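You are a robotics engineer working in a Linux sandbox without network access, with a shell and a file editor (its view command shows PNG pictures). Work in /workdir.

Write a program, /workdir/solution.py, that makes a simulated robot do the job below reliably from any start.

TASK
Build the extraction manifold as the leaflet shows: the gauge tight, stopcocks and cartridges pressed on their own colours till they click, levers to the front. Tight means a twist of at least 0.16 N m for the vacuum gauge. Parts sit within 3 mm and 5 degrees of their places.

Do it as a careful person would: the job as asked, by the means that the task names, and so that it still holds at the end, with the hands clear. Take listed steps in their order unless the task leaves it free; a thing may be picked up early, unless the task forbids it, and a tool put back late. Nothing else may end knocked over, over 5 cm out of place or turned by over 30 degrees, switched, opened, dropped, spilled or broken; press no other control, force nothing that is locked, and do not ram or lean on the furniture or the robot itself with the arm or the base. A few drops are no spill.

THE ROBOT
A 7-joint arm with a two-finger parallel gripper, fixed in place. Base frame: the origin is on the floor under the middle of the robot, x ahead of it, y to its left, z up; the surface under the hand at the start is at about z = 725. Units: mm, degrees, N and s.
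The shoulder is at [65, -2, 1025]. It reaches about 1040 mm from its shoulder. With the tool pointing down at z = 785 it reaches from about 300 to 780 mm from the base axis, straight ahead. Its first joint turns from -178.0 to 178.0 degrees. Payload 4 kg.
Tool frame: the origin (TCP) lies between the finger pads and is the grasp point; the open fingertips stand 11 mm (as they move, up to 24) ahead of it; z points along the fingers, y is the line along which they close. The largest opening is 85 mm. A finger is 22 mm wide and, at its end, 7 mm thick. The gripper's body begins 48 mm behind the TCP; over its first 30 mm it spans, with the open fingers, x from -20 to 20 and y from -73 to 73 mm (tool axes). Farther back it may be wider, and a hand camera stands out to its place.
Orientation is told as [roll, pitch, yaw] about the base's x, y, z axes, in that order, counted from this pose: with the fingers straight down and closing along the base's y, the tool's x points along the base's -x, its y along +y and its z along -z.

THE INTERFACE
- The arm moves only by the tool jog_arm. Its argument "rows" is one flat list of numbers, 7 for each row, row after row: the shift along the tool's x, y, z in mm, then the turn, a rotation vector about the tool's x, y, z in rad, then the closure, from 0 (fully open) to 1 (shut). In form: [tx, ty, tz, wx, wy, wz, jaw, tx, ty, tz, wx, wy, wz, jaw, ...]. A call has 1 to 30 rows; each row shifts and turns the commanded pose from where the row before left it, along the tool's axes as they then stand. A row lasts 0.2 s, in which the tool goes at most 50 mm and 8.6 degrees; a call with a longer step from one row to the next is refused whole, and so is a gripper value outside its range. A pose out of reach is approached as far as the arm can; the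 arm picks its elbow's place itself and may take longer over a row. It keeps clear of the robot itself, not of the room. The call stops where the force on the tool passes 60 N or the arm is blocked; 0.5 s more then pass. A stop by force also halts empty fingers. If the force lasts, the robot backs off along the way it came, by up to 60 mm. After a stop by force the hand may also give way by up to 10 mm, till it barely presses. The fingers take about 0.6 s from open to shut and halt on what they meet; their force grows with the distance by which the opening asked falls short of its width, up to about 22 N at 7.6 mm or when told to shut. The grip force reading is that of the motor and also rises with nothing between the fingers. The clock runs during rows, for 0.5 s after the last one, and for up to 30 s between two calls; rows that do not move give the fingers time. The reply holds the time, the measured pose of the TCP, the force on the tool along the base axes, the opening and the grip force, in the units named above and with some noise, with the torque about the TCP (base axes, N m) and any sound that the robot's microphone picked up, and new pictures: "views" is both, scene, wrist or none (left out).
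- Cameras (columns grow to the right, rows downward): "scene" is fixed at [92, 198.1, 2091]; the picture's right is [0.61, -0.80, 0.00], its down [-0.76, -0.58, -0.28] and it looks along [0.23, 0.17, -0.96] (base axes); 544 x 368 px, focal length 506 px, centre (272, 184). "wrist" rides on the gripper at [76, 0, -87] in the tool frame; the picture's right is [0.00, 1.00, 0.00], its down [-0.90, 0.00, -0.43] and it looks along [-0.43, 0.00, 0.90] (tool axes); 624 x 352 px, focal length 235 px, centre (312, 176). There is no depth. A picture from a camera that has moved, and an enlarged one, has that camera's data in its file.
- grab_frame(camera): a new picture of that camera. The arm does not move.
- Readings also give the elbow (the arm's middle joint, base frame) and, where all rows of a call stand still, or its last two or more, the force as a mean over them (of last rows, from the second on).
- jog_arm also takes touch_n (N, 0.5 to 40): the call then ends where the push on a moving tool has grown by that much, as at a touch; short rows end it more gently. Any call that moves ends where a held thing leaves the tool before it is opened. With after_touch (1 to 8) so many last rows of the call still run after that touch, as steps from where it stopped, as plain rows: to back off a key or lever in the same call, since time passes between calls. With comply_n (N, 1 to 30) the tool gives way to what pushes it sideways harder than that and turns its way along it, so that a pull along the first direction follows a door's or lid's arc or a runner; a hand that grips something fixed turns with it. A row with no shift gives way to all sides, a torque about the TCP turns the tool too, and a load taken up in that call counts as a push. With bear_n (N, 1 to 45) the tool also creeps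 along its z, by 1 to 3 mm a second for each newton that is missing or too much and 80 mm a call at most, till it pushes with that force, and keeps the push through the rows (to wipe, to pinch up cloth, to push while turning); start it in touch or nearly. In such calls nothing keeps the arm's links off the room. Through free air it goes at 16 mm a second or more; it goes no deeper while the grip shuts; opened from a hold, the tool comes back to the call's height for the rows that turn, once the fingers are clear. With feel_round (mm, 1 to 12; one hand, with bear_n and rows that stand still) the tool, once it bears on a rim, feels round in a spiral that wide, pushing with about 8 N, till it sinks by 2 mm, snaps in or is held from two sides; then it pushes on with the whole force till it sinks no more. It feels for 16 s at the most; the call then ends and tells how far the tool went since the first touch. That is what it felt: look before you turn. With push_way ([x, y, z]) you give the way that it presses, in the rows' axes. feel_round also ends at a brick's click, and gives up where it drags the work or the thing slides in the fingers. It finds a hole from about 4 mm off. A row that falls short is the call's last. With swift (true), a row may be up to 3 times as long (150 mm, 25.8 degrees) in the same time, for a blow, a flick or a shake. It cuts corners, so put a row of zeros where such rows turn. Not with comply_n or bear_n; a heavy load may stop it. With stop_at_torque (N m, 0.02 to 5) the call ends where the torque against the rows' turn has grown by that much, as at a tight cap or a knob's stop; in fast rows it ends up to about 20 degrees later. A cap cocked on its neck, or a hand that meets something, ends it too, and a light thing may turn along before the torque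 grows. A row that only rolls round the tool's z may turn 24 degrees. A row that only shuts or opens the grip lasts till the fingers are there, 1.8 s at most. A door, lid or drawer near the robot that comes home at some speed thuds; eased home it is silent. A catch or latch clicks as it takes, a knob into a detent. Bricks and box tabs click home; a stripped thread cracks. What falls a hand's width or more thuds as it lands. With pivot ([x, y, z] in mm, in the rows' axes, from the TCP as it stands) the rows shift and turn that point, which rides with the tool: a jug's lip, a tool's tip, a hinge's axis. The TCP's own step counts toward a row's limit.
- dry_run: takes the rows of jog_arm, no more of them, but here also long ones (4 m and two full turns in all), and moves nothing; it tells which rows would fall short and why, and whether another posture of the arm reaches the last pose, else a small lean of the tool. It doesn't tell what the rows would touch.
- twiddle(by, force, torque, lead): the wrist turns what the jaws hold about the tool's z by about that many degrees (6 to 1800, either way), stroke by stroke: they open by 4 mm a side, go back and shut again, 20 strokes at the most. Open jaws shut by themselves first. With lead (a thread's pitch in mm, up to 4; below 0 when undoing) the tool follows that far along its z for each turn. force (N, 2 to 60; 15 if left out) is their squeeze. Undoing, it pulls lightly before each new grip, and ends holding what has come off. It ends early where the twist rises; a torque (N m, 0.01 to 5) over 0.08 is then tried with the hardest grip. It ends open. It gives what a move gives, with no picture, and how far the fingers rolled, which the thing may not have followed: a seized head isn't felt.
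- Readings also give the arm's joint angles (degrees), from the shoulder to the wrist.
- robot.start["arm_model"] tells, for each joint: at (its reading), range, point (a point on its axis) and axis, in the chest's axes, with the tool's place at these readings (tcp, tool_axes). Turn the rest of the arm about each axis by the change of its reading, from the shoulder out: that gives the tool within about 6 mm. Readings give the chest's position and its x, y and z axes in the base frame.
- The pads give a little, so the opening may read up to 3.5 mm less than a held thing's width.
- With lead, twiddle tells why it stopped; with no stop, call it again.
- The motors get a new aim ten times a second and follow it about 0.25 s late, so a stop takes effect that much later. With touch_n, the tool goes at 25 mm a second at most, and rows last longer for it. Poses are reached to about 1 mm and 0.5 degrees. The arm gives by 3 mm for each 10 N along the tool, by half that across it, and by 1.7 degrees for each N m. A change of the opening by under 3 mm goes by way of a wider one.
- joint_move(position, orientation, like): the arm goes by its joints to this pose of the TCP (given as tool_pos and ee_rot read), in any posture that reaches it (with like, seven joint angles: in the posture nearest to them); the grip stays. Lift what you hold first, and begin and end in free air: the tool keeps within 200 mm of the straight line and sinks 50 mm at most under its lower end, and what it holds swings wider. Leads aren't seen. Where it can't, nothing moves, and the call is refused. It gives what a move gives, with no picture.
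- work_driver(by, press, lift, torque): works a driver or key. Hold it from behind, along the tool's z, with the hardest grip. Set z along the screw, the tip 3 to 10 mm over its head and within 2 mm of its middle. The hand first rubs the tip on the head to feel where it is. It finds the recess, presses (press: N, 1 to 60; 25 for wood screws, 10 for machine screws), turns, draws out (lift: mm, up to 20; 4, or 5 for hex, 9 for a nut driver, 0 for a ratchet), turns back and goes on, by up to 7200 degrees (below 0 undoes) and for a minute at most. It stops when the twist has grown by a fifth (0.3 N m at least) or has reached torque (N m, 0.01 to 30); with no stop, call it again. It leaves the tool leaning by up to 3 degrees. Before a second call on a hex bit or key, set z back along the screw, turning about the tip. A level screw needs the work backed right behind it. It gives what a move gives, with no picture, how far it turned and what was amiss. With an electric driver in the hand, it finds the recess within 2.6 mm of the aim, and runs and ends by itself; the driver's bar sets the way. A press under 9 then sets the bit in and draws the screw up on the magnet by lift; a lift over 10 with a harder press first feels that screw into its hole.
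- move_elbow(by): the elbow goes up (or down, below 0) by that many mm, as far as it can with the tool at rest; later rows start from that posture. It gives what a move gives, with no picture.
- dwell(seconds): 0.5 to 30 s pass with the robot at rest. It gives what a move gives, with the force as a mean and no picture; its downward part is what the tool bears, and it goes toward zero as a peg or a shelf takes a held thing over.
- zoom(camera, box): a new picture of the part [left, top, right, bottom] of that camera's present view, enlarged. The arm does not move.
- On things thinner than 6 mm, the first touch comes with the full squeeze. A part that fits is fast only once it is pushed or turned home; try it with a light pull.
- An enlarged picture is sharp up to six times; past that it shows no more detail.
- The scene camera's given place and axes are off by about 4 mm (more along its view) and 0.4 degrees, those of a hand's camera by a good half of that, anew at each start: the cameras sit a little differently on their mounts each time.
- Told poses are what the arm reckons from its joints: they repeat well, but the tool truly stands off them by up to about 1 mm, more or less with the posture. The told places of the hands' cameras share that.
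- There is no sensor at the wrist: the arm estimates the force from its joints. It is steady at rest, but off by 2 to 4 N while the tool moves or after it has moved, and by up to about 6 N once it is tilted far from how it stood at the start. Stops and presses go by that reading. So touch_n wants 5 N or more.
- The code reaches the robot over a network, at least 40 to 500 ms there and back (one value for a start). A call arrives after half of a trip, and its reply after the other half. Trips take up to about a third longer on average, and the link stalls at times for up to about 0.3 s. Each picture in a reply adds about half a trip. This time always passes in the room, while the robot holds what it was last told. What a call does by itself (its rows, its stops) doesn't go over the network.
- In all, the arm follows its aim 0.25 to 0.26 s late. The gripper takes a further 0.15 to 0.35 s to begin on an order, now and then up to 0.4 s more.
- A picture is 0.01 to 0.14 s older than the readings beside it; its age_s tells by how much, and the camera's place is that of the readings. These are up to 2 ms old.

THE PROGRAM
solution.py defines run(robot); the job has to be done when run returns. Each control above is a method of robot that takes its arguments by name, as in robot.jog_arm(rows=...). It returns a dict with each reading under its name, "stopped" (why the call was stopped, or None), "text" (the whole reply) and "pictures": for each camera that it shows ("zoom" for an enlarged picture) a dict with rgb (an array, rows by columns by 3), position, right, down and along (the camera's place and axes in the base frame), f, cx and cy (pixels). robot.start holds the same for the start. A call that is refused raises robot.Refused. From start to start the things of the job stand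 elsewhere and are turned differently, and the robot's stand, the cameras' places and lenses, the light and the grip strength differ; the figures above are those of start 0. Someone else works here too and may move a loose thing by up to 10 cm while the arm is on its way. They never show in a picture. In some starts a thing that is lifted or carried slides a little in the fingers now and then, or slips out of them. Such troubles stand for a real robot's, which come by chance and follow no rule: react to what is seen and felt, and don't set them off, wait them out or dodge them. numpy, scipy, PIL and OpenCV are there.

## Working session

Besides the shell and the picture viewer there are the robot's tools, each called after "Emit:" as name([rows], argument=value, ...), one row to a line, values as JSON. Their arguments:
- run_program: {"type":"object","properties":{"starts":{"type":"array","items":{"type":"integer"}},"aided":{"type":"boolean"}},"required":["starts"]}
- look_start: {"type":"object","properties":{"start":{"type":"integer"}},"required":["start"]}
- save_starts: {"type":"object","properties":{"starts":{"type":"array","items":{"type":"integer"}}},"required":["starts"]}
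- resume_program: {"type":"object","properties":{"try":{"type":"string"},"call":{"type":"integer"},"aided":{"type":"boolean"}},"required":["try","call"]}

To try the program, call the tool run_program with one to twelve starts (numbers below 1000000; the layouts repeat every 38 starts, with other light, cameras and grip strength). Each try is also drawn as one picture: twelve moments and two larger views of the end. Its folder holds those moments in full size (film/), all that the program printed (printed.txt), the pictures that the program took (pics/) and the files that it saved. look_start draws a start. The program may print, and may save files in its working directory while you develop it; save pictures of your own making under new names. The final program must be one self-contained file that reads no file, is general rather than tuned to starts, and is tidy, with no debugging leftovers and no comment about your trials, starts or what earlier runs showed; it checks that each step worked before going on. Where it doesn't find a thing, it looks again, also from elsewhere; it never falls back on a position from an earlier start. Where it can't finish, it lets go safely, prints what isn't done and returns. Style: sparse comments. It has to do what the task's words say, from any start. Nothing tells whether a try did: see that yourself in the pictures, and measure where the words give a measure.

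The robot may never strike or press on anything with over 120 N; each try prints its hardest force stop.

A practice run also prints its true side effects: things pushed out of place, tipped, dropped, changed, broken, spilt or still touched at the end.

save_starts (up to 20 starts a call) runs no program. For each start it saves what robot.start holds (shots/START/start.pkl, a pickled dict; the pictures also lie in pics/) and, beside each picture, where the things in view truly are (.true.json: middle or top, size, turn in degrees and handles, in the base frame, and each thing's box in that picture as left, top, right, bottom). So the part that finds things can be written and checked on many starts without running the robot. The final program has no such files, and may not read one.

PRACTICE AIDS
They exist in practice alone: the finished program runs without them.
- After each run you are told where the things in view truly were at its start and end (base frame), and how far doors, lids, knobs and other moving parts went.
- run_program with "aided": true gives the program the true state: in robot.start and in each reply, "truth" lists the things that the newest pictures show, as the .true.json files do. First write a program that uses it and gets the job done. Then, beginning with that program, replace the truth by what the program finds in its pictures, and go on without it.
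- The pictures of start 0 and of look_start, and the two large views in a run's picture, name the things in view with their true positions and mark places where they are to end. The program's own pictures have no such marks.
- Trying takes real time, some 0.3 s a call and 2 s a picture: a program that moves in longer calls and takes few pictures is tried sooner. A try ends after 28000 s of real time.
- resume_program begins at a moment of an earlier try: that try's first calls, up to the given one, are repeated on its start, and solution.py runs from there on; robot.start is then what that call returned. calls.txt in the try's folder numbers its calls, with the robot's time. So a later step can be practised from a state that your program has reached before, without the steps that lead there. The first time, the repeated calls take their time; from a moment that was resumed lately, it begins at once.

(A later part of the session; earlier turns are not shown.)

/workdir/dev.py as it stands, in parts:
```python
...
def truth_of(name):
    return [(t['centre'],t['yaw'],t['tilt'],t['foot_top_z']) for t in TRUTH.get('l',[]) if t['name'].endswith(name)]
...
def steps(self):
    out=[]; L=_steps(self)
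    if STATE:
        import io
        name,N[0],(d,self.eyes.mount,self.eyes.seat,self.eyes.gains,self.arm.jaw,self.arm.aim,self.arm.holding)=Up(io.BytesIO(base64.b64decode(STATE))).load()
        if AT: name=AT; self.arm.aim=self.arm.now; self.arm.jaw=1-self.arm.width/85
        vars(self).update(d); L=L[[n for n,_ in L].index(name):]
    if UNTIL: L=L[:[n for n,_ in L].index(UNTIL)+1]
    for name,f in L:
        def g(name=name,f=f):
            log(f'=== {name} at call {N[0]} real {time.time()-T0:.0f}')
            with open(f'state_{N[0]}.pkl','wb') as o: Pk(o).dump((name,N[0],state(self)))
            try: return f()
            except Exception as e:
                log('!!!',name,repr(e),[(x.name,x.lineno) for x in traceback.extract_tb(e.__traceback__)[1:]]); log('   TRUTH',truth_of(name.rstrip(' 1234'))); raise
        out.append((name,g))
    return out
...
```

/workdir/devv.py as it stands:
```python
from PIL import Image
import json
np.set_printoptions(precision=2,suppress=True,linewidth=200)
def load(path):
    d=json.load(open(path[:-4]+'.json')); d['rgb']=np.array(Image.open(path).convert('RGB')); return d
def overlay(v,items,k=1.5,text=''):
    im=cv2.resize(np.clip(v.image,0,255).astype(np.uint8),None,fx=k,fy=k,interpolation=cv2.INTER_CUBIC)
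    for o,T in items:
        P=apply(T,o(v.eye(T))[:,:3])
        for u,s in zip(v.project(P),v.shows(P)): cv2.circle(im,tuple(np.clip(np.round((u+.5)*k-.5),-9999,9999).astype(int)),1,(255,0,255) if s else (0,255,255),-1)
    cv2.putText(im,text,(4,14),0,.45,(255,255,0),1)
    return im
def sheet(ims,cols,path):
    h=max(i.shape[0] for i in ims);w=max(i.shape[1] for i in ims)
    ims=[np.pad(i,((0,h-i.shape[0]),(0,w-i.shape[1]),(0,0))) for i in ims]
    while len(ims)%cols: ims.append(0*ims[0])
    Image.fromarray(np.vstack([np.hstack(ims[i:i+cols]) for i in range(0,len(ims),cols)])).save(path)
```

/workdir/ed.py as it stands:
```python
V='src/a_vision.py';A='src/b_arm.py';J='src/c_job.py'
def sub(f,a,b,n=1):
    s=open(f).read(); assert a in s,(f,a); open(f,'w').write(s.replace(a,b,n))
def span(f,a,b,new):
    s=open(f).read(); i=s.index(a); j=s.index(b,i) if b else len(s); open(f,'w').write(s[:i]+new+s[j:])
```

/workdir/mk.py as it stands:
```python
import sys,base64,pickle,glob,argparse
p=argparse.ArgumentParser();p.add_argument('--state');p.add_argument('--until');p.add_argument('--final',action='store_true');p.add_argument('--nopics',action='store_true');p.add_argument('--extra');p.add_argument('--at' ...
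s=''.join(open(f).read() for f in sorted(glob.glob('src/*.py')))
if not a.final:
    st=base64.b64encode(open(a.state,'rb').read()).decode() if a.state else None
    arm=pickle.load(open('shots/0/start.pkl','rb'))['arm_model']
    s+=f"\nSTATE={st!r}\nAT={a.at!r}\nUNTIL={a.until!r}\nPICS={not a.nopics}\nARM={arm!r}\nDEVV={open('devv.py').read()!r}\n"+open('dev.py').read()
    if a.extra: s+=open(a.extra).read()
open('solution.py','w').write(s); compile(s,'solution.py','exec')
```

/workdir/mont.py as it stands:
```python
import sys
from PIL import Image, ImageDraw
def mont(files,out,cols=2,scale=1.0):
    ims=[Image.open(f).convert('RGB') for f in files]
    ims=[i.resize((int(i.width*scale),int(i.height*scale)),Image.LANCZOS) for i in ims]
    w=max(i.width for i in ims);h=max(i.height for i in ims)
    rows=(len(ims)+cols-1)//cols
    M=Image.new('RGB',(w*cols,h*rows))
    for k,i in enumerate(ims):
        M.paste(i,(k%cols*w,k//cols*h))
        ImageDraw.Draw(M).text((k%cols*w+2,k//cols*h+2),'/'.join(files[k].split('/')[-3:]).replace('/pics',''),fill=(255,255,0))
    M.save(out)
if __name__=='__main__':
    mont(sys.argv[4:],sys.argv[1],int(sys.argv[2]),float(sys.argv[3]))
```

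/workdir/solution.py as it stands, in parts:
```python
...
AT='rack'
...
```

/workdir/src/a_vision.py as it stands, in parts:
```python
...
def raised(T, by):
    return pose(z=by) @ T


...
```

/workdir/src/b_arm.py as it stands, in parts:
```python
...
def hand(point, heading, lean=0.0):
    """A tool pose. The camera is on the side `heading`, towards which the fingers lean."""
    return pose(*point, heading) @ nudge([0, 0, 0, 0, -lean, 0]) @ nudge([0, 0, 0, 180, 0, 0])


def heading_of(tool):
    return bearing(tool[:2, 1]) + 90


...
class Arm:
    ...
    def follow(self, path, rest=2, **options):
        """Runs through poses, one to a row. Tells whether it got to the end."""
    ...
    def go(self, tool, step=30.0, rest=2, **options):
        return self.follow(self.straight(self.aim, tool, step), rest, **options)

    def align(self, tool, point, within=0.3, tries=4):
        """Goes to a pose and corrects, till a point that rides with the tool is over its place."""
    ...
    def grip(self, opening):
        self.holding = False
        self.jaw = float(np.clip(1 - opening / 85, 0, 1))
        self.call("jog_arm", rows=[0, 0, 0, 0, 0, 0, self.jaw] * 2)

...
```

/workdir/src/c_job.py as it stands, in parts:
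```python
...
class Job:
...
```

View /workdir/runs/011_start6/film.png

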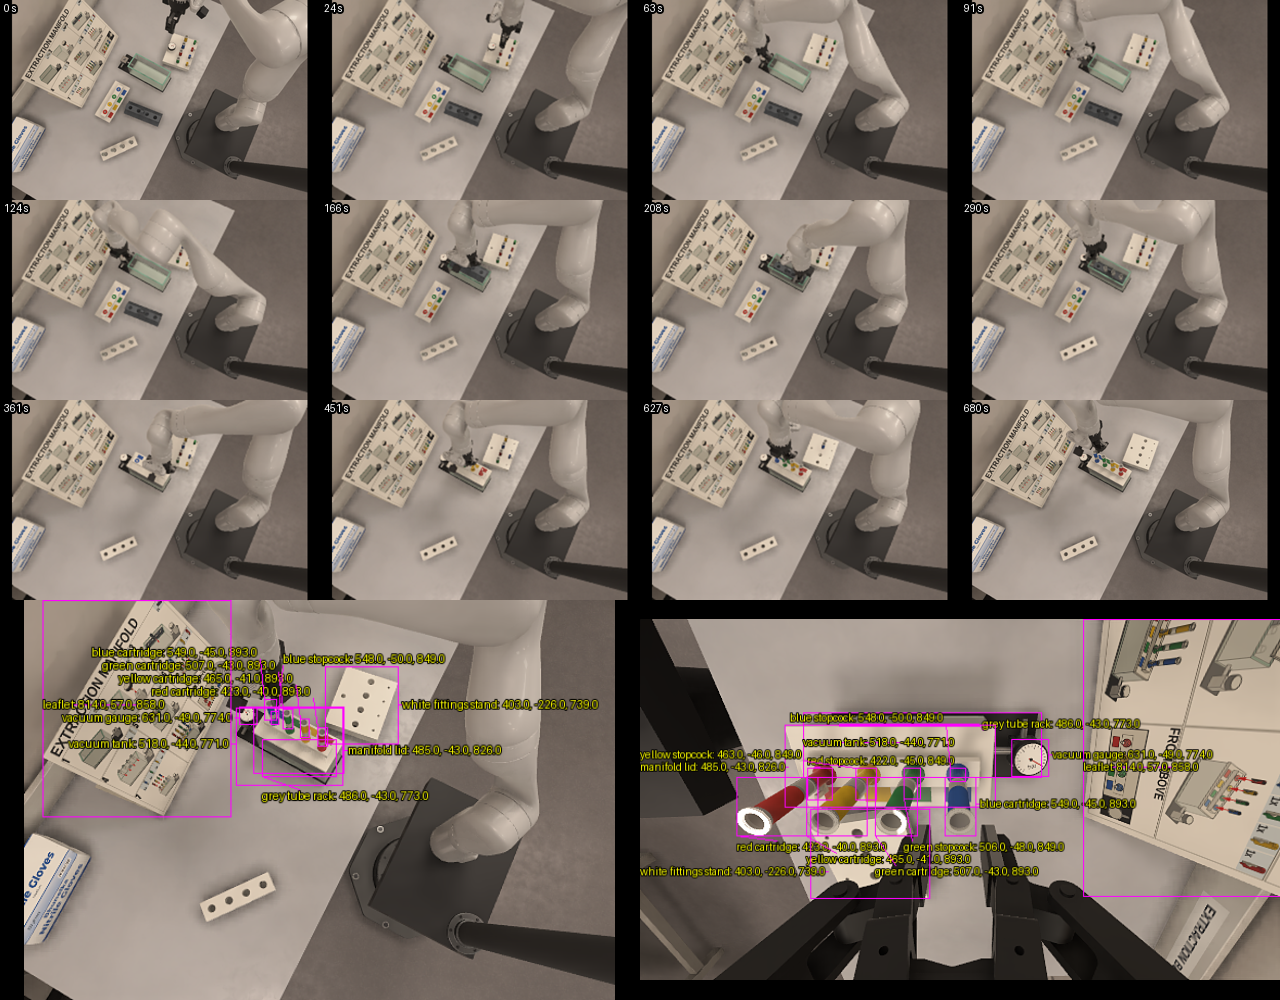

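```bash
cd /workdir && d=$(ls -d runs/*|tail -1); grep -E "===|lower<.*touch|press|HOLD|!!!|click|sound|heard" $d/log.txt | tr -s ' ' | sed 's/stopped in row \([0-9]*\): the force on the tool changed.*/TOUCH \1/' | cut -c1-220
```

```text
=== rack at call 21 real 93
 HOLD rack tip moved [0. 0. 0.] turn [ 0. -0. -0.] mid [485.36 -42.74 884.98] tilt 0.4 truth ([485.0, -43.0, 884.0], 178.0, 0, [848.0, 920.0])
#40 174.7 26 lower<fit_rack {'touch_n': 7} [485.9,-41.9,812.3] [0.0,-0.1,-92.3] F[-1.8,0.0,0.5] M0.27 w16.0 j-18,108,77 TOUCH 26
=== tube 1 at call 43 real 117
 HOLD tube tip moved [0. 0. 0.] turn [0. 0. 0.] mid [423.31 -39.9 870.55] tilt 0.0 truth ([422.0, -40.0, 869.0], -168.0, 0, [836.0, 902.0])
#62 206.4 21 lower<fit_tube {'touch_n': 7} [422.5,-40.3,815.7] [-0.1,0.2,177.5] F[0.0,1.0,1.3] M0.3 w15.6 j4,120,8 TOUCH 21
=== tube 2 at call 65 real 144
 HOLD tube tip moved [0. 0. 0.] turn [0. 0. 0.] mid [465.15 -41.72 869.67] tilt 0.1 truth ([465.0, -42.0, 870.0], -167.0, 0, [837.0, 903.0])
#82 236.4 22 lower<fit_tube {'touch_n': 7} [461.9,-42.0,814.1] [-0.1,0.0,177.7] F[1.2,0.8,2.2] M0.36 w15.6 j4,113,7 TOUCH 22
=== tube 3 at call 85 real 169
 HOLD tube tip moved [0. 0. 0.] turn [-0. 0. 0.] mid [507.65 -43.74 868.69] tilt 0.2 truth ([508.0, -44.0, 869.0], 178.0, 0, [836.0, 902.0])
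#105 270.6 21 lower<fit_tube {'touch_n': 7} [510.6,-44.5,813.5] [-0.3,0.4,177.9] F[-0.6,1.1,1.2] M0.18 w16.0 j3,104,7 TOUCH 21
=== tube 4 at call 108 real 192
 HOLD tube tip moved [0. 0. 0.] turn [-0. -0. -0.] mid [548.27 -46.06 868.16] tilt 0.1 truth ([549.0, -46.0, 869.0], 178.0, 0, [836.0, 902.0])
#128 304.6 21 lower<fit_tube {'touch_n': 7} [549.3,-46.1,813.4] [0.0,0.0,177.9] F[-2.0,1.2,0.8] M0.32 w16.0 j3,95,6 TOUCH 21
=== lid at call 131 real 218
 HOLD lid tip moved [0. 0. 0.] turn [ 0. -0. 0.] mid [490.46 57. 871.49] tilt 0.3 truth ([490.0, 57.0, 872.0], -3.0, 0, [858.0, 886.0])
 HOLD lid tip moved [0. 0. 0.] turn [ 0. -0. 0.] mid [486.36 -43.1 851.49] tilt 0.3 truth ([486.0, -43.0, 852.0], -3.0, 0, [838.0, 866.0])
#152 339.2 12 lower<fit_lid {'touch_n': 7} [486.4,-42.5,854.6] [0.0,0.3,177.8] F[0.0,1.0,-2.3] M0.15 w26.0 j5,106,7 TOUCH 12
=== red stopcock at call 156 real 245
 HOLD red stopcock tip moved [0. 0. 0.] turn [-0.01 0. 2.82] mid [422.27 -40.56 878.45] tilt 0.2 truth ([421.0, -45.0, 879.0], -3.0, 1, [862.0, 896.0])
#172 364.6 13 lower<plug {'touch_n': 7} [422.5,-39.7,871.2] [0.2,0.2,-89.2] F[-0.2,0.3,4.2] M0.22 w12.8 j-18,116,87 heard: snap
#173 366.4 6 press<plug {'bear_n': 8} [422.4,-39.7,871.2] [0.2,0.2,-89.2] F[-1.0,-0.9,7.7] M0.25 w12.8 j-18,116,87 
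#174 368.2 6 press<plug {'bear_n': 12} [422.5,-39.7,871.2] [0.2,0.2,-89.2] F[-1.8,-0.3,9.8] M0.25 w12.8 j-18,116,87 
#175 370.0 6 press<plug {'bear_n': 16} [422.5,-39.7,871.2] [0.2,0.2,-89.2] F[-2.5,0.4,17.0] M0.26 w12.8 j-18,116,87 
#176 371.8 6 press<plug {'bear_n': 20} [422.5,-39.7,871.2] [0.2,0.2,-89.2] F[-3.6,0.4,19.3] M0.26 w12.8 j-18,116,87 
#177 373.6 6 press<plug {'bear_n': 25} [422.6,-39.7,871.1] [0.2,0.1,-89.2] F[-4.6,1.3,25.1] M0.26 w12.8 j-18,116,87 
#178 375.4 6 press<plug {'bear_n': 30} [422.9,-39.8,867.2] [0.3,0.2,-89.2] F[-5.6,0.6,29.6] M0.21 w12.8 j-18,116,87 
=== yellow stopcock at call 181 real 279
 HOLD yellow stopcock tip moved [ 0.74 -0.05 -2.02] turn [ 0.23 -2.67 -16.31] mid [465.27 -39.58 881.52] tilt 2.6 truth ([464.0, -46.0, 880.0], -2.0, 1, [862.0, 897.0])
#196 403.3 12 lower<plug {'touch_n': 7} [463.3,-43.3,872.1] [-0.1,2.7,-108.7] F[1.0,0.9,0.8] M0.28 w12.8 j-13,109,74 heard: snap | TOUCH 12
#197 405.1 6 press<plug {'bear_n': 8} [463.3,-43.2,871.9] [0.0,2.8,-108.6] F[-1.1,2.7,8.3] M0.25 w12.8 j-14,109,74 
#198 406.9 6 press<plug {'bear_n': 12} [463.3,-43.3,871.9] [0.0,2.9,-108.6] F[-1.2,2.1,10.0] M0.16 w12.8 j-14,109,74 
#199 408.6 6 press<plug {'bear_n': 16} [463.3,-43.3,871.9] [0.1,2.9,-108.6] F[-3.1,2.6,16.7] M0.13 w12.8 j-14,109,74 
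#200 410.4 6 press<plug {'bear_n': 20} [463.3,-43.2,871.9] [0.2,2.9,-108.6] F[-4.0,1.9,19.3] M0.13 w12.8 j-14,110,74 
#201 412.2 6 press<plug {'bear_n': 25} [463.9,-43.0,871.6] [0.2,3.0,-108.5] F[-5.7,3.8,23.7] M0.23 w12.8 j-14,109,74 
#202 414.0 6 press<plug {'bear_n': 30} [463.7,-43.1,867.9] [0.2,3.0,-108.5] F[-8.3,3.6,27.8] M0.25 w12.8 j-14,110,74 
=== green stopcock at call 205 real 315
 HOLD green stopcock tip moved [0. 0. 0.] turn [0. 0. 2.23] mid [506.43 -42.96 878.51] tilt 0.1 truth ([505.0, -47.0, 879.0], -2.0, 0, [862.0, 896.0])
#225 445.6 13 lower<plug {'touch_n': 7} [506.5,-43.3,871.1] [-0.1,-0.3,-89.9] F[-1.1,-0.1,0.8] M0.26 w12.8 j-17,100,84 heard: snap | TOUCH 13
#226 447.4 6 press<plug {'bear_n': 8} [506.6,-43.3,871.1] [-0.1,-0.3,-89.9] F[-3.2,0.2,6.9] M0.23 w12.8 j-17,100,84 
#227 449.2 6 press<plug {'bear_n': 12} [506.6,-43.3,871.1] [-0.1,-0.3,-89.9] F[-4.4,0.5,12.3] M0.2 w12.8 j-17,100,84 
#228 451.0 6 press<plug {'bear_n': 16} [506.6,-43.3,871.1] [-0.1,-0.3,-89.9] F[-4.6,1.3,16.2] M0.22 w12.8 j-17,100,84 
#229 452.8 6 press<plug {'bear_n': 20} [506.6,-43.3,871.1] [0.0,-0.3,-89.9] F[-6.1,1.0,20.0] M0.25 w12.8 j-17,100,84 
#230 454.6 6 press<plug {'bear_n': 25} [506.7,-43.3,871.0] [0.1,-0.4,-89.9] F[-8.1,1.2,24.2] M0.25 w12.8 j-17,100,84 
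#231 456.4 6 press<plug {'bear_n': 30} [506.8,-43.3,868.9] [0.1,-0.4,-89.9] F[-8.1,2.4,28.5] M0.19 w12.8 j-17,101,84 
=== blue stopcock at call 234 real 350
 HOLD blue stopcock tip moved [ 1.79 -0.01 -1.76] turn [-0.12 0.35 2.05] mid [547.9 -43.74 880.73] tilt 0.6 truth ([547.0, -50.0, 879.0], -3.0, 0, [862.0, 896.0])
#253 489.3 13 lower<plug {'touch_n': 7} [548.5,-45.3,871.4] [0.1,-0.7,-90.2] F[0.0,0.6,1.2] M0.29 w12.8 j-17,92,84 heard: snap | TOUCH 13
#254 491.1 6 press<plug {'bear_n': 8} [548.7,-45.3,871.4] [-0.2,-0.7,-90.2] F[-3.6,3.3,7.7] M0.28 w12.8 j-17,92,84 
#255 492.9 6 press<plug {'bear_n': 12} [548.8,-45.3,871.4] [-0.2,-0.7,-90.2] F[-5.2,3.0,10.4] M0.32 w12.8 j-17,92,84 
#256 494.7 6 press<plug {'bear_n': 16} [548.8,-45.3,871.4] [-0.2,-0.8,-90.2] F[-7.5,2.6,17.7] M0.26 w12.8 j-17,92,84 
#257 496.4 6 press<plug {'bear_n': 20} [548.9,-45.3,871.4] [-0.1,-0.9,-90.2] F[-7.6,1.0,19.6] M0.29 w12.8 j-17,92,83 
#258 498.2 6 press<plug {'bear_n': 25} [548.9,-45.3,871.2] [0.1,-1.0,-90.2] F[-7.6,1.3,25.4] M0.31 w12.8 j-17,92,83 
#259 500.0 6 press<plug {'bear_n': 30} [549.0,-45.5,866.5] [0.2,-1.0,-90.2] F[-8.0,3.3,28.4] M0.29 w12.8 j-17,92,83 
=== red cartridge at call 262 real 387
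 HOLD red cartridge tip moved [0. 0. 0.] turn [-0. 0. -0.] mid [423.06 -39. 923.04] tilt 0.1 truth ([422.0, -39.0, 923.0], -63.0, 0, [888.0, 958.0])
#281 530.0 12 lower<plug {'touch_n': 7} [423.4,-39.3,939.9] [-0.1,-0.1,-92.8] F[0.5,2.0,-0.6] M0.33 w18.0 j-23,110,85 TOUCH 10
#282 531.8 6 press<plug {'bear_n': 8} [424.0,-39.3,938.8] [0.1,-0.1,-92.8] F[-2.1,1.9,8.4] M0.34 w18.0 j-23,110,85 
#283 533.6 6 press<plug {'bear_n': 12} [424.5,-39.3,934.2] [0.2,-0.2,-92.8] F[0.1,1.1,9.3] M0.31 w18.0 j-23,110,85 heard: snap
#284 535.4 6 press<plug {'bear_n': 16} [425.3,-39.3,934.0] [0.4,-0.2,-92.8] F[-0.7,0.0,16.1] M0.25 w17.6 j-23,110,85 
#285 537.2 6 press<plug {'bear_n': 20} [425.5,-39.2,934.0] [0.3,-0.2,-92.8] F[-0.9,0.0,18.2] M0.25 w17.6 j-23,110,85 
#286 539.0 6 press<plug {'bear_n': 25} [425.6,-39.4,933.8] [0.5,-0.1,-92.8] F[-1.4,0.7,24.3] M0.28 w17.6 j-23,110,85 
#287 540.8 6 press<plug {'bear_n': 30} [425.6,-39.0,932.8] [0.6,-0.2,-92.8] F[-2.1,2.8,29.3] M0.26 w17.6 j-23,110,84 
=== yellow cartridge at call 290 real 425
 HOLD yellow cartridge tip moved [0. 0. 0.] turn [-0. 0. -0.] mid [464.33 -41.71 923.18] tilt 0.2 truth ([463.0, -41.0, 924.0], -63.0, 1, [889.0, 959.0])
#309 572.2 13 lower<plug {'touch_n': 7} [466.7,-40.1,937.8] [0.0,-0.4,-92.5] F[-0.9,1.2,0.5] M0.32 w18.0 j-22,102,84 TOUCH 13
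#310 574.0 6 press<plug {'bear_n': 8} [466.2,-41.0,936.5] [0.2,-0.3,-92.5] F[0.7,0.9,6.8] M0.2 w18.0 j-22,103,84 
#311 575.8 6 press<plug {'bear_n': 12} [466.1,-40.7,933.7] [0.4,-0.5,-92.5] F[0.4,0.2,13.0] M0.21 w17.6 j-22,103,83 heard: snap
#312 577.6 6 press<plug {'bear_n': 16} [466.9,-40.4,933.4] [0.5,-0.5,-92.5] F[0.7,-0.4,15.5] M0.13 w17.6 j-22,103,83 
#313 579.4 6 press<plug {'bear_n': 20} [466.9,-40.4,933.4] [0.6,-0.5,-92.5] F[-1.0,3.2,18.8] M0.14 w17.6 j-22,103,83 
#314 581.2 6 press<plug {'bear_n': 25} [467.2,-40.2,933.2] [0.6,-0.5,-92.5] F[-2.2,2.6,24.8] M0.15 w17.6 j-22,103,83 
#315 583.0 6 press<plug {'bear_n': 30} [467.8,-39.9,932.8] [0.6,-0.5,-92.5] F[-4.3,3.1,30.5] M0.18 w17.6 j-22,103,83 
=== green cartridge at call 318 real 468
 HOLD green cartridge tip moved [0. 0. 0.] turn [0. 0. 0.] mid [507.9 -43.64 923.54] tilt 0.3 truth ([507.0, -44.0, 924.0], -63.0, 0, [889.0, 959.0])
#339 619.5 13 lower<plug {'touch_n': 7} [506.8,-43.4,939.5] [0.1,0.0,88.0] F[-0.9,2.0,-0.2] M0.29 w18.0 j10,95,-82 TOUCH 12
#340 621.3 6 press<plug {'bear_n': 8} [509.1,-43.4,938.1] [-0.3,0.0,88.0] F[-0.1,1.8,8.3] M0.24 w18.0 j10,96,-82 
#341 623.1 6 press<plug {'bear_n': 12} [508.9,-43.5,934.3] [-0.5,-0.1,88.0] F[-1.0,2.2,10.8] M0.28 w18.0 j10,96,-82 heard: snap
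#342 624.9 6 press<plug {'bear_n': 16} [509.2,-43.6,934.1] [-0.6,-0.1,88.0] F[-2.5,3.1,16.2] M0.24 w17.6 j10,96,-82 
#343 626.7 6 press<plug {'bear_n': 20} [509.5,-43.7,933.9] [-0.6,-0.1,88.0] F[-3.0,3.0,21.3] M0.24 w17.6 j10,96,-82 
#344 628.5 6 press<plug {'bear_n': 25} [509.7,-43.4,933.6] [-0.7,-0.2,88.1] F[-3.1,3.3,26.0] M0.25 w17.6 j10,96,-81 
#345 630.3 6 press<plug {'bear_n': 30} [509.5,-43.3,932.6] [-0.8,-0.1,88.1] F[-3.3,1.6,29.0] M0.31 w17.6 j10,96,-82 
=== blue cartridge at call 348 real 518
 HOLD blue cartridge tip moved [0. 0. 0.] turn [-0. 0. 0.] mid [548.85 -44.92 922.29] tilt 0.3 truth ([548.0, -45.0, 922.0], -63.0, 0, [887.0, 957.0])
#367 664.8 13 lower<plug {'touch_n': 7} [548.9,-45.4,938.8] [0.5,-0.6,-92.4] F[-0.5,1.7,-0.1] M0.2 w18.0 j-24,87,81 TOUCH 12
#368 666.5 6 press<plug {'bear_n': 8} [550.0,-45.7,938.2] [0.4,-0.5,-92.4] F[0.0,-0.1,6.4] M0.32 w18.0 j-24,86,81 
#369 668.3 6 press<plug {'bear_n': 12} [550.2,-45.4,934.3] [0.4,-0.4,-92.4] F[-0.6,1.4,11.0] M0.33 w17.6 j-24,87,81 heard: snap
#370 670.1 6 press<plug {'bear_n': 16} [550.5,-45.3,934.1] [0.7,-0.5,-92.4] F[-1.8,0.8,16.1] M0.23 w17.6 j-24,87,81 
#371 671.9 6 press<plug {'bear_n': 20} [550.7,-45.3,934.0] [0.7,-0.5,-92.4] F[-3.6,1.8,19.9] M0.21 w17.6 j-24,87,81 
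#372 673.7 6 press<plug {'bear_n': 25} [551.3,-45.2,934.1] [0.7,-0.5,-92.4] F[-5.0,1.3,24.8] M0.2 w17.6 j-24,87,80 
#373 675.5 6 press<plug {'bear_n': 30} [551.6,-45.0,933.7] [0.9,-0.5,-92.4] F[-4.8,1.7,29.8] M0.18 w17.6 j-24,87,81 
```

```bash
cd /workdir && d=$(ls -d runs/*|tail -1); sed -n '/=== red stopcock/,/=== red cartridge/p' $d/log.txt | grep -E "===|fit[0-9]" | tr -s ' ' | cut -c1-170
```

```text
=== red stopcock at call 156 real 245
 fit43 tray_outline sight<pick share 0.45 d[ 0.46 0.29 -0.16 0. 0. -0.14] -> [ 400.54 -227.32 724.57 -82.62 0. ]
 fit44 tray_outline recognise<sight share 0.22 d[-1.94 -1.27 0.74 -0. 0. -1.53] -> [ 406.77 -226.1 725.46 98.47 0. ]
 fit45 tray_outline recognise<sight share 0.51 d[ 0.45 0.21 -0.17 0. -0. -2.59] -> [ 400.48 -227.31 724.55 -82.59 0. ]
 fit46 above pick<plug share 0.80 d[-0.21 -0.21 -0. 0. -0. 0. ] -> [ 355.31 -254.21 744.55 -67.38 0. ]
 fit47 lever_outline lever<pick share 0.62 d[ 0. -0. 0. 0. 0. 0.07] -> [ 355.31 -254.21 744.55 -67.3 0. ]
 fit48 above pick<plug share 0.48 d[ 0.39 -0.63 0. 0. 0. -0. ] -> [ 355.11 -255.38 744.55 -67.3 0. ]
 fit49 above pick<plug share 0.58 d[-0.05 0.23 -0.34 1.48 0.17 -0. ] -> [ 355.31 -255.25 744.21 -67.3 1.49]
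 fit50 lid_outline sight<bring share 1.00 d[ 0.34 0.03 0.2 0. -0. -0.02] -> [486.23 -42.71 811.97 -2.22 0. ]
 fit51 above check_hold<check_hold share 0.59 d[-0.16 -0.44 -0.5 -0.24 0.11 -0. ] -> [422.12 -40.72 860.6 -2. 1.35]
 fit52 lever_outline lever<check_hold share 0.50 d[-0. 0. -0. -0. -0. 1.68] -> [422.33 -40.53 861.45 -4.82 0.22]
=== yellow stopcock at call 181 real 279
 fit53 tray_outline sight<pick share 0.55 d[-0.18 -0.07 0.27 0. -0. 0.02] -> [ 400.38 -227.14 724.82 -82.57 0. ]
 fit54 above pick<plug share 0.81 d[-0.16 -0.35 -0. -0. -0. 0. ] -> [ 344.34 -170.65 744.82 -101.72 0. ]
 fit55 lever_outline lever<pick share 0.56 d[-0. -0. 0. 0. -0. -0.54] -> [ 344.34 -170.65 744.82 -103.77 0. ]
 fit56 above pick<plug share 0.60 d[ 0.27 -0.2 -0. 0. -0. 0. ] -> [ 344.3 -169.95 744.82 -103.77 0. ]
 fit57 above pick<plug share 0.64 d[ 0.06 -0.33 -1.08 1.48 -0.03 0. ] -> [ 343.97 -169.93 743.74 -103.77 1.48]
 fit58 lid_outline sight<bring share 0.89 d[-0.79 0. 0. 0. -0. -0.04] -> [485.44 -42.68 811.97 -2.26 0. ]
 fit59 above check_hold<check_hold share 0.47 d[-0.05 0.74 2.02 -2.66 -0.17 0. ] -> [465.36 -40.73 863.47 -2.36 1.13]
 fit60 lever_outline lever<check_hold share 0.00 d[ 0. 0. -0. -0. 0. 1.31] -> [465.32 -40.35 864.54 13.94 2.58]
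=== green stopcock at call 205 real 315
 fit61 tray_outline sight<pick share 0.54 d[ 0.15 -0.27 -0.28 0. -0. -0.07] -> [ 400.14 -227.33 724.54 -82.64 0. ]
 fit62 tray_outline recognise<sight share 0.54 d[-2.35 0. -0.31 0. -0. 1.36] -> [ 400.14 -227.3 724.51 -82.64 0. ]
 fit63 tray_outline recognise<sight share 0.54 d[ 2.14 -3.16 -0.31 0. -0. -2.63] -> [ 400.14 -227.3 724.51 -82.63 0. ]
 fit64 above pick<plug share 0.84 d[-0.1 -0.24 -0. -0. -0. 0. ] -> [ 360.35 -295.99 744.51 -54.39 0. ]
 fit65 lever_outline lever<pick share 0.87 d[ 0. -0. 0. 0. 0. 0.17] -> [ 360.35 -295.99 744.51 -52.71 0. ]
 fit66 above pick<plug share 0.53 d[ 0.27 -0.25 -0. -0. 0. 0. ] -> [ 360.3 -296.35 744.51 -52.71 0. ]
 fit67 above pick<plug share 0.57 d[-0.01 -0.34 -0.8 0.8 0.12 0. ] -> [ 360.02 -296.54 743.71 -52.71 0.81]
 fit68 lid_outline sight<bring share 0.77 d[ 0.2 -0.28 -0.12 0. -0. -0.06] -> [485.63 -42.97 811.85 -2.32 0. ]
 fit69 above check_hold<check_hold share 0.55 d[-0.21 0.33 0.39 -0.11 0.13 -0. ] -> [506.24 -42.96 861.1 -2.21 0.71]
 fit70 lever_outline lever<check_hold share 0.93 d[-0. 0. -0. -0. -0. 0.77] -> [506.46 -42.96 861.51 -4.44 0.1 ]
=== blue stopcock at call 234 real 350
 fit71 tray_outline sight<pick share 0.58 d[-0.19 0.06 0.07 0. -0. 0.02] -> [ 400.18 -227.11 724.58 -82.62 0. ]
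 fit72 above pick<plug share 0.80 d[-0.18 -0.38 -0. -0. 0. 0. ] -> [ 349.51 -212.24 744.58 -93.44 0. ]
 fit73 lever_outline lever<pick share 0.89 d[ 0. -0. 0. -0. 0. -0.01] -> [ 349.51 -212.24 744.58 -91.95 0. ]
 fit74 above pick<plug share 0.58 d[ 0.18 -0.02 -0. -0. 0. 0. ] -> [ 349.48 -212.68 744.58 -91.95 0. ]
 fit75 above pick<plug share 0.62 d[-0.05 -0.64 -1.23 0.81 0.27 0. ] -> [ 348.84 -212.61 743.35 -91.95 0.85]
 fit76 lid_outline sight<bring share 0.66 d[ 0.15 0.95 0.16 0. -0. -0.05] -> [485.82 -42.03 812.01 -2.37 0. ]
 fit77 above check_hold<check_hold share 0.45 d[-0.01 1.8 1.75 0.35 -0.13 0. ] -> [547.97 -44.3 862.53 -2.15 1.17]
 fit78 lever_outline lever<check_hold share 0.50 d[-0. -0. 0. 0. -0. 0.95] -> [548.03 -43.64 863.73 -4.2 0.56]
=== red cartridge at call 262 real 387
```

```bash
cd /workdir && cat > fm.sh <<'E'
#!/bin/bash
# fm.sh run cols scale n n n
d=$(ls -d runs/$1*|tail -1); c=$2; s=$3; shift 3
python3 mont.py tmp/m.png $c $s $(for n in "$@"; do printf "$d/fit%03d.jpg " $n; done)
E
chmod +x fm.sh; sed -i "s/ImageDraw.Draw(M).text((k%cols\*w+2,k\/\/cols\*h+2)/ImageDraw.Draw(M).text((k%cols*w+2,k\/\/cols*h+h-14)/" mont.py; ./fm.sh 011 2 1 53 55 57 60 77 76
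```

```text
(no output)
```

View /workdir/tmp/m.png

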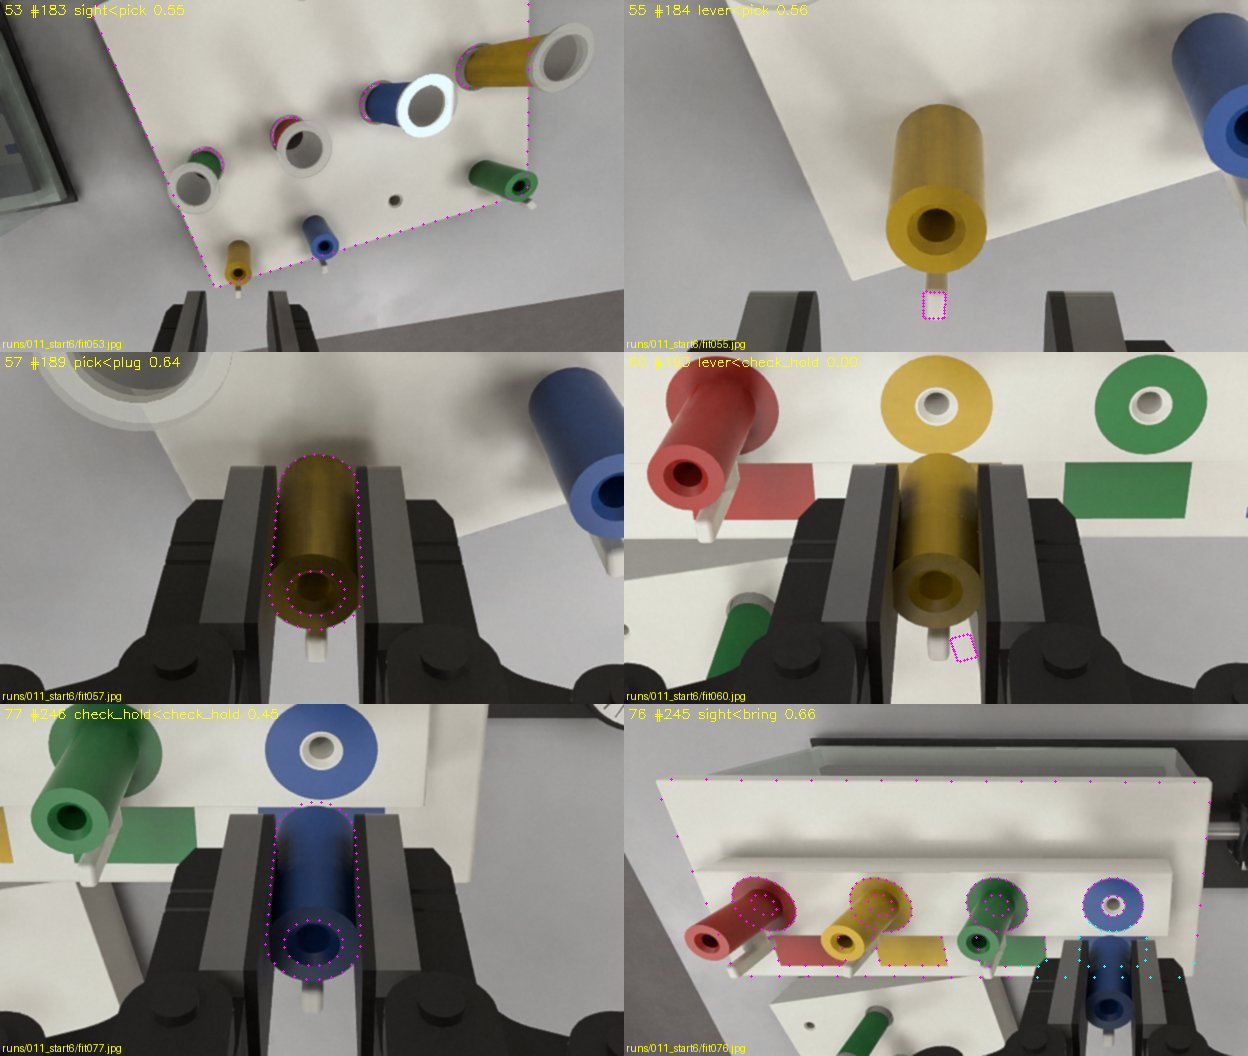

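```bash
cd /workdir && cat > tmp/x1.py <<'E'

def _run(robot):
    job=Job(robot); job.steps(); arm=job.arm; arm.jaw=1; arm.aim=arm.now
    def t(): robot.grab_frame(camera='wrist'); print(arm.now[:3,3],round(heading_of(arm.now),1),arm.force,arm.moment[2],truth_of('yellow stopcock'),truth_of('lid'))
    arm.grip(24); arm.follow([arm.aim]); arm.aim=arm.now
    T=hand(arm.now[:3,3]+[0.3,1.5,0],heading_of(arm.now)); arm.align(T,(0,0,20)); arm.grip(0); t()
    for a in (4,8,12,16,20):
        arm.go(hand(T[:3,3],heading_of(T)+a)); t()
    T=arm.aim
    for z in (1,2,3,4,6,9,14):
        arm.go(raised(T,z),1); t()
E
python3 mk.py --state runs/011_start6/state_181.pkl --extra tmp/x1.py && echo ok
```

```text
ok
```

Emit:
resume_program(try="011_start6", call=247, aided=true)

```text
start 6: the program ran to its end; ended at 428 s after 36 calls; force stops 0; side effects: none; picture: runs/012_start6/film.png
truly, at the start (base frame, mm): vacuum tank middle [518.0, -44.0, 771.0], turned -2.0 degrees; grey tube rack middle [422.0, 144.0, 760.0], turned -174.0 degrees; collection tube middle [480.0, 388.0, 763.0], turned -128.0 degrees; collection tube middle [454.0, 355.0, 763.0], turned -128.0 degrees; collection tube middle [429.0, 322.0, 763.0], turned -128.0 degrees; collection tube middle [403.0, 289.0, 763.0], turned -128.0 degrees; manifold lid middle [582.0, 160.0, 739.0], turned -90.0 degrees; red stopcock middle [350.0, -255.0, 762.0], turned -68.0 degrees; red cartridge middle [397.0, -206.0, 763.0], turned -83.0 degrees; yellow stopcock middle [339.0, -169.0, 762.0], turned -103.0 degrees; yellow cartridge middle [407.0, -289.0, 763.0], turned -83.0 degrees; green stopcock middle [356.0, -298.0, 762.0], turned -53.0 degrees; green cartridge middle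 [391.0, -164.0, 763.0], turned -83.0 degrees; blue stopcock middle [344.0, -212.0, 762.0], turned -93.0 degrees; blue cartridge middle [402.0, -247.0, 763.0], turned -83.0 degrees; vacuum gauge middle [453.0, -220.0, 760.0], turned -83.0 degrees
truly, at the end (base frame, mm): vacuum tank middle [518.0, -44.0, 771.0], turned -2.0 degrees; grey tube rack middle [486.0, -43.0, 773.0], turned 178.0 degrees; manifold lid middle [484.0, -43.0, 826.0], turned -2.0 degrees; red stopcock middle [422.0, -45.0, 849.0], turned 0.0 degrees; red cartridge middle [397.0, -206.0, 763.0], turned -83.0 degrees; yellow stopcock middle [462.0, -66.0, 836.0], turned 17.0 degrees; yellow cartridge middle [407.0, -289.0, 763.0], turned -83.0 degrees; green stopcock middle [356.0, -298.0, 762.0], turned -53.0 degrees; green cartridge middle [392.0, -164.0, 763.0], turned -83.0 degrees; blue stopcock middle [344.0, -212.0, 762.0], turned -93.0 degrees; blue cartridge middle [402.0, -248.0, 763.0], turned -83.0 degrees; vacuum gauge middle [631.0, -49.0, 774.0], turned 15.0 degrees; white fittings stand middle [403.0, -226.0, 739.0], turned -83.0 degrees; leaflet middle [814.0, 57.0, 858.0], turned -85.0 degrees; white tube stand middle [441.0, 338.0, 738.0], turned -128.0 degrees
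[465.7 -39.4 902.2] 87.5 [-0.05  1.04 -0.36] 0.13 [([462.0, -66.0, 836.0], 17.0, 109, [821.0, 851.0])] [([484.0, -43.0, 826.0], -2.0, 0, [812.0, 840.0])]
[466.2 -39.9 902.8] 91.4 [-0.3   0.4   0.18] 0.15 [([462.0, -66.0, 836.0], 17.0, 109, [821.0, 851.0])] [([484.0, -43.0, 826.0], -2.0, 0, [812.0, 840.0])]
[465.3 -40.1 903.2] 95.5 [ 0.14  1.47 -0.12] 0.09 [([462.0, -66.0, 836.0], 17.0, 109, [821.0, 851.0])] [([484.0, -43.0, 826.0], -2.0, 0, [812.0, 840.0])]
[465.6 -40.  903. ] 99.4 [-0.91  0.73 -0.56] 0.1 [([462.0, -66.0, 836.0], 17.0, 109, [821.0, 851.0])] [([484.0, -43.0, 826.0], -2.0, 0, [812.0, 840.0])]
[465.6 -39.7 902.2] 103.4 [-0.83  1.23  0.02] 0.24 [([462.0, -66.0, 836.0], 17.0, 109, [821.0, 851.0])] [([484.0, -43.0, 826.0], -2.0, 0, [812.0, 840.0])]
[465.1 -39.2 902.2] 107.5 [-0.35  0.98 -0.09] 0.14 [([462.0, -66.0, 836.0], 17.0, 109, [821.0, 851.0])] [([484.0, -43.0, 826.0], -2.0, 0, [812.0, 840.0])]
[465.2 -39.1 903.6] 107.4 [ 0.04  0.16 -1.69] 0.08 [([462.0, -66.0, 836.0], 17.0, 109, [821.0, 851.0])] [([484.0, -43.0, 826.0], -2.0, 0, [812.0, 840.0])]
[465.7 -40.  904.4] 107.4 [-0.3   1.44 -0.83] 0.19 [([462.0, -66.0, 836.0], 17.0, 109, [821.0, 851.0])] [([484.0, -43.0, 826.0], -2.0, 0, [812.0, 840.0])]
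[465.1 -39.1 905.4] 107.4 [-0.49  0.75 -0.42] 0.2 [([462.0, -66.0, 836.0], 17.0, 109, [821.0, 851.0])] [([484.0, -43.0, 826.0], -2.0, 0, [812.0, 840.0])]
[465.3 -39.3 906.4] 107.4 [-1.03  1.6  -1.39] 0.16 [([462.0, -66.0, 836.0], 17.0, 109, [821.0, 851.0])] [([484.0, -43.0, 826.0], -2.0, 0, [812.0, 840.0])]
[465.5 -40.1 908.7] 107.4 [-1.87  2.08  0.13] 0.05 [([462.0, -66.0, 836.0], 17.0, 109, [821.0, 851.0])] [([484.0, -43.0, 826.0], -2.0, 0, [812.0, 840.0])]
[465.6 -40.3 911.3] 107.4 [-1.55  1.5  -1.94] 0.11 [([462.0, -66.0, 836.0], 17.0, 109, [821.0, 851.0])] [([484.0, -43.0, 826.0], -2.0, 0, [812.0, 840.0])]
[465.8 -39.9 916.1] 107.4 [-0.72  1.3  -0.56] 0.01 [([462.0, -66.0, 836.0], 17.0, 109, [821.0, 851.0])] [([484.0, -43.0, 826.0], -2.0, 0, [812.0, 840.0])]
```

```bash
cd /workdir && sed -n '249,252p' runs/011_start6/calls.txt; python3 - <<'E'
from ed import *
sub('dev.py',"        if AT: name=AT;","        N[0]=(CALL or N[0])+3\n        if AT: name=AT;")
sub('mk.py',"a=p.parse_args()","p.add_argument('--call',type=int);a=p.parse_args()")
sub('mk.py',"\\nUNTIL=","\\nCALL={a.call!r}\\nUNTIL=")
E
python3 mk.py --state runs/011_start6/state_181.pkl --call 250 --extra tmp/x1.py && echo ok
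```

```text
249 400.1 s jog_arm
250 403.3 s jog_arm
251 405.1 s jog_arm
252 406.9 s jog_arm
ok
```

Emit:
resume_program(try="011_start6", call=250, aided=true)

```text
start 6: the program ran to its end; ended at 434 s after 36 calls; force stops 0; side effects: spe cock yellow is still touched; picture: runs/013_start6/film.png
truly, at the start (base frame, mm): vacuum tank middle [518.0, -44.0, 771.0], turned -2.0 degrees; grey tube rack middle [422.0, 144.0, 760.0], turned -174.0 degrees; collection tube middle [480.0, 388.0, 763.0], turned -128.0 degrees; collection tube middle [454.0, 355.0, 763.0], turned -128.0 degrees; collection tube middle [429.0, 322.0, 763.0], turned -128.0 degrees; collection tube middle [403.0, 289.0, 763.0], turned -128.0 degrees; manifold lid middle [582.0, 160.0, 739.0], turned -90.0 degrees; red stopcock middle [350.0, -255.0, 762.0], turned -68.0 degrees; red cartridge middle [397.0, -206.0, 763.0], turned -83.0 degrees; yellow stopcock middle [339.0, -169.0, 762.0], turned -103.0 degrees; yellow cartridge middle [407.0, -289.0, 763.0], turned -83.0 degrees; green stopcock middle [356.0, -298.0, 762.0], turned -53.0 degrees; green cartridge middle [391.0, -164.0, 763.0], turned -83.0 degrees; blue stopcock middle [344.0, -212.0, 762.0], turned -93.0 degrees; blue cartridge middle [402.0, -247.0, 763.0], turned -83.0 degrees; vacuum gauge middle [453.0, -220.0, 760.0], turned -83.0 degrees
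truly, at the end (base frame, mm): vacuum tank middle [518.0, -44.0, 771.0], turned -2.0 degrees; grey tube rack middle [486.0, -43.0, 773.0], turned 178.0 degrees; manifold lid middle [483.0, -41.0, 839.0], turned 1.0 degrees; red stopcock middle [421.0, -47.0, 862.0], turned 3.0 degrees; red cartridge middle [397.0, -206.0, 763.0], turned -83.0 degrees; yellow stopcock middle [461.0, -46.0, 862.0], turned -15.0 degrees; yellow cartridge middle [407.0, -289.0, 763.0], turned -83.0 degrees; green stopcock middle [356.0, -298.0, 762.0], turned -53.0 degrees; green cartridge middle [392.0, -164.0, 763.0], turned -83.0 degrees; blue stopcock middle [344.0, -212.0, 762.0], turned -93.0 degrees; blue cartridge middle [402.0, -248.0, 763.0], turned -83.0 degrees; vacuum gauge middle [631.0, -49.0, 774.0], turned 15.0 degrees; white fittings stand middle [403.0, -226.0, 739.0], turned -83.0 degrees; leaflet middle [814.0, 57.0, 858.0], turned -85.0 degrees; white tube stand middle [441.0, 338.0, 738.0], turned -128.0 degrees
[463.5 -42.5 872.7] 71.3 [-0.41  1.5  -0.56] 0.13 [([462.0, -47.0, 849.0], -18.0, 0, [832.0, 866.0])] [([484.0, -43.0, 826.0], -2.0, 0, [812.0, 840.0])]
[463.6 -42.5 872.7] 75.0 [0.02 0.2  0.2 ] -0.02 [([462.0, -46.0, 849.0], -17.0, 0, [832.0, 866.0])] [([484.0, -43.0, 826.0], -2.0, 0, [812.0, 840.0])]
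[463.8 -42.3 872.7] 79.2 [-0.16 -0.31  2.71] 0.04 [([462.0, -46.0, 849.0], -17.0, 0, [832.0, 866.0])] [([484.0, -43.0, 826.0], -2.0, 0, [812.0, 840.0])]
[463.7 -42.7 872.7] 83.4 [1.75 3.23 2.32] 0.04 [([462.0, -46.0, 849.0], -17.0, 0, [832.0, 866.0])] [([484.0, -43.0, 826.0], -2.0, 0, [812.0, 840.0])]
[463.8 -42.5 872.6] 87.2 [1.28 0.06 2.44] 0.01 [([462.0, -46.0, 849.0], -17.0, 0, [832.0, 866.0])] [([484.0, -43.0, 826.0], -2.0, 0, [812.0, 840.0])]
[463.7 -42.7 872.7] 90.8 [2.58 0.23 3.41] -0.19 [([462.0, -46.0, 849.0], -17.0, 0, [832.0, 866.0])] [([484.0, -43.0, 826.0], -2.0, 0, [812.0, 840.0])]
[463.6 -42.7 872.7] 90.8 [ 3.34 -0.45  1.31] -0.19 [([462.0, -46.0, 849.0], -17.0, 0, [832.0, 866.0])] [([484.0, -43.0, 826.0], -2.0, 0, [812.0, 840.0])]
[463.6 -42.7 872.8] 90.8 [ 2.12 -0.62 -0.9 ] -0.15 [([462.0, -46.0, 849.0], -17.0, 0, [832.0, 866.0])] [([484.0, -43.0, 826.0], -2.0, 0, [812.0, 840.0])]
[463.3 -42.6 873.6] 91.3 [ 0.19  0.04 -2.77] -0.04 [([462.0, -46.0, 850.0], -17.0, 1, [833.0, 867.0])] [([484.0, -43.0, 827.0], -2.0, 1, [812.0, 843.0])]
[463.5 -42.8 875.1] 91.3 [ 0.52  1.48 -2.95] -0.24 [([462.0, -46.0, 851.0], -17.0, 1, [834.0, 869.0])] [([484.0, -43.0, 829.0], -2.0, 1, [813.0, 844.0])]
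[462.7 -42.6 878.2] 91.6 [ 0.06  1.59 -2.07] -0.06 [([461.0, -46.0, 854.0], -16.0, 1, [837.0, 872.0])] [([483.0, -41.0, 831.0], 0.0, 1, [817.0, 846.0])]
[463.4 -42.3 880.9] 91.6 [ 0.64  1.05 -4.26] 0.05 [([462.0, -46.0, 857.0], -15.0, 1, [840.0, 874.0])] [([484.0, -41.0, 834.0], 1.0, 1, [819.0, 849.0])]
[463.  -42.2 886.4] 91.6 [-0.43  1.04 -3.38] 0.16 [([461.0, -46.0, 862.0], -15.0, 1, [845.0, 880.0])] [([484.0, -41.0, 839.0], 1.0, 1, [825.0, 854.0])]
```

```bash
cd /workdir && cat > tmp/plan.py <<'E'
import json,numpy as np,cv2,collections
ims=[];names=collections.defaultdict(list)
for n in range(20):
    L={}
    for c in('scene','wrist'):
        d=json.load(open(f'shots/{n}/pics/000_{c}.true.json'))
        for t in (d if isinstance(d,list) else d.get('things',d)): L[t['name']+str(t['centre'])]=t
    im=np.full((300,320,3),255,np.uint8)
    tk=[t for t in L.values() if 'leaflet' in t['name'] or 'tank' in t['name']]
    P=lambda p:(int(160-p[1]*.16),int(230-(p[0]-60)*.16))
    cv2.circle(im,P((60,0)),int(730*.16),(200,200,200),1);cv2.circle(im,P((60,0)),8,(0,0,0),1)
    for t in L.values():
        nm=t['name']
        if any(k in nm for k in('cartridge','stopcock','collection','gauge')):continue
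        a=np.radians(t['yaw']);R=np.array([[np.cos(a),-np.sin(a)],[np.sin(a),np.cos(a)]])
        q=np.array([[-1,-1],[1,-1],[1,1],[-1,1]])*t['size'][:2]/2@R.T+t['centre'][:2]
        col={'manifold lid':(255,0,0),'vacuum tank':(0,160,120),'grey tube rack':(0,0,0),'white tube stand':(0,0,255),'white fittings stand':(200,140,0)}.get(nm,(170,170,170))
        cv2.polylines(im,[np.array([P(p) for p in q])],True,col,1)
        if col[0]==170: names[nm].append((n,t['size'][2],int(np.hypot(t['centre'][0]-60,t['centre'][1]))))
    cv2.putText(im,str(n),(4,84),0,.5,(0,0,0),1);ims.append(im[65:])
from PIL import Image
Image.fromarray(np.vstack([np.hstack(ims[i:i+4]) for i in range(0,20,4)])).save('tmp/m.png')
for k,v in names.items(): print(k,v)
E
python3 tmp/plan.py
```

```text
(no output)
```

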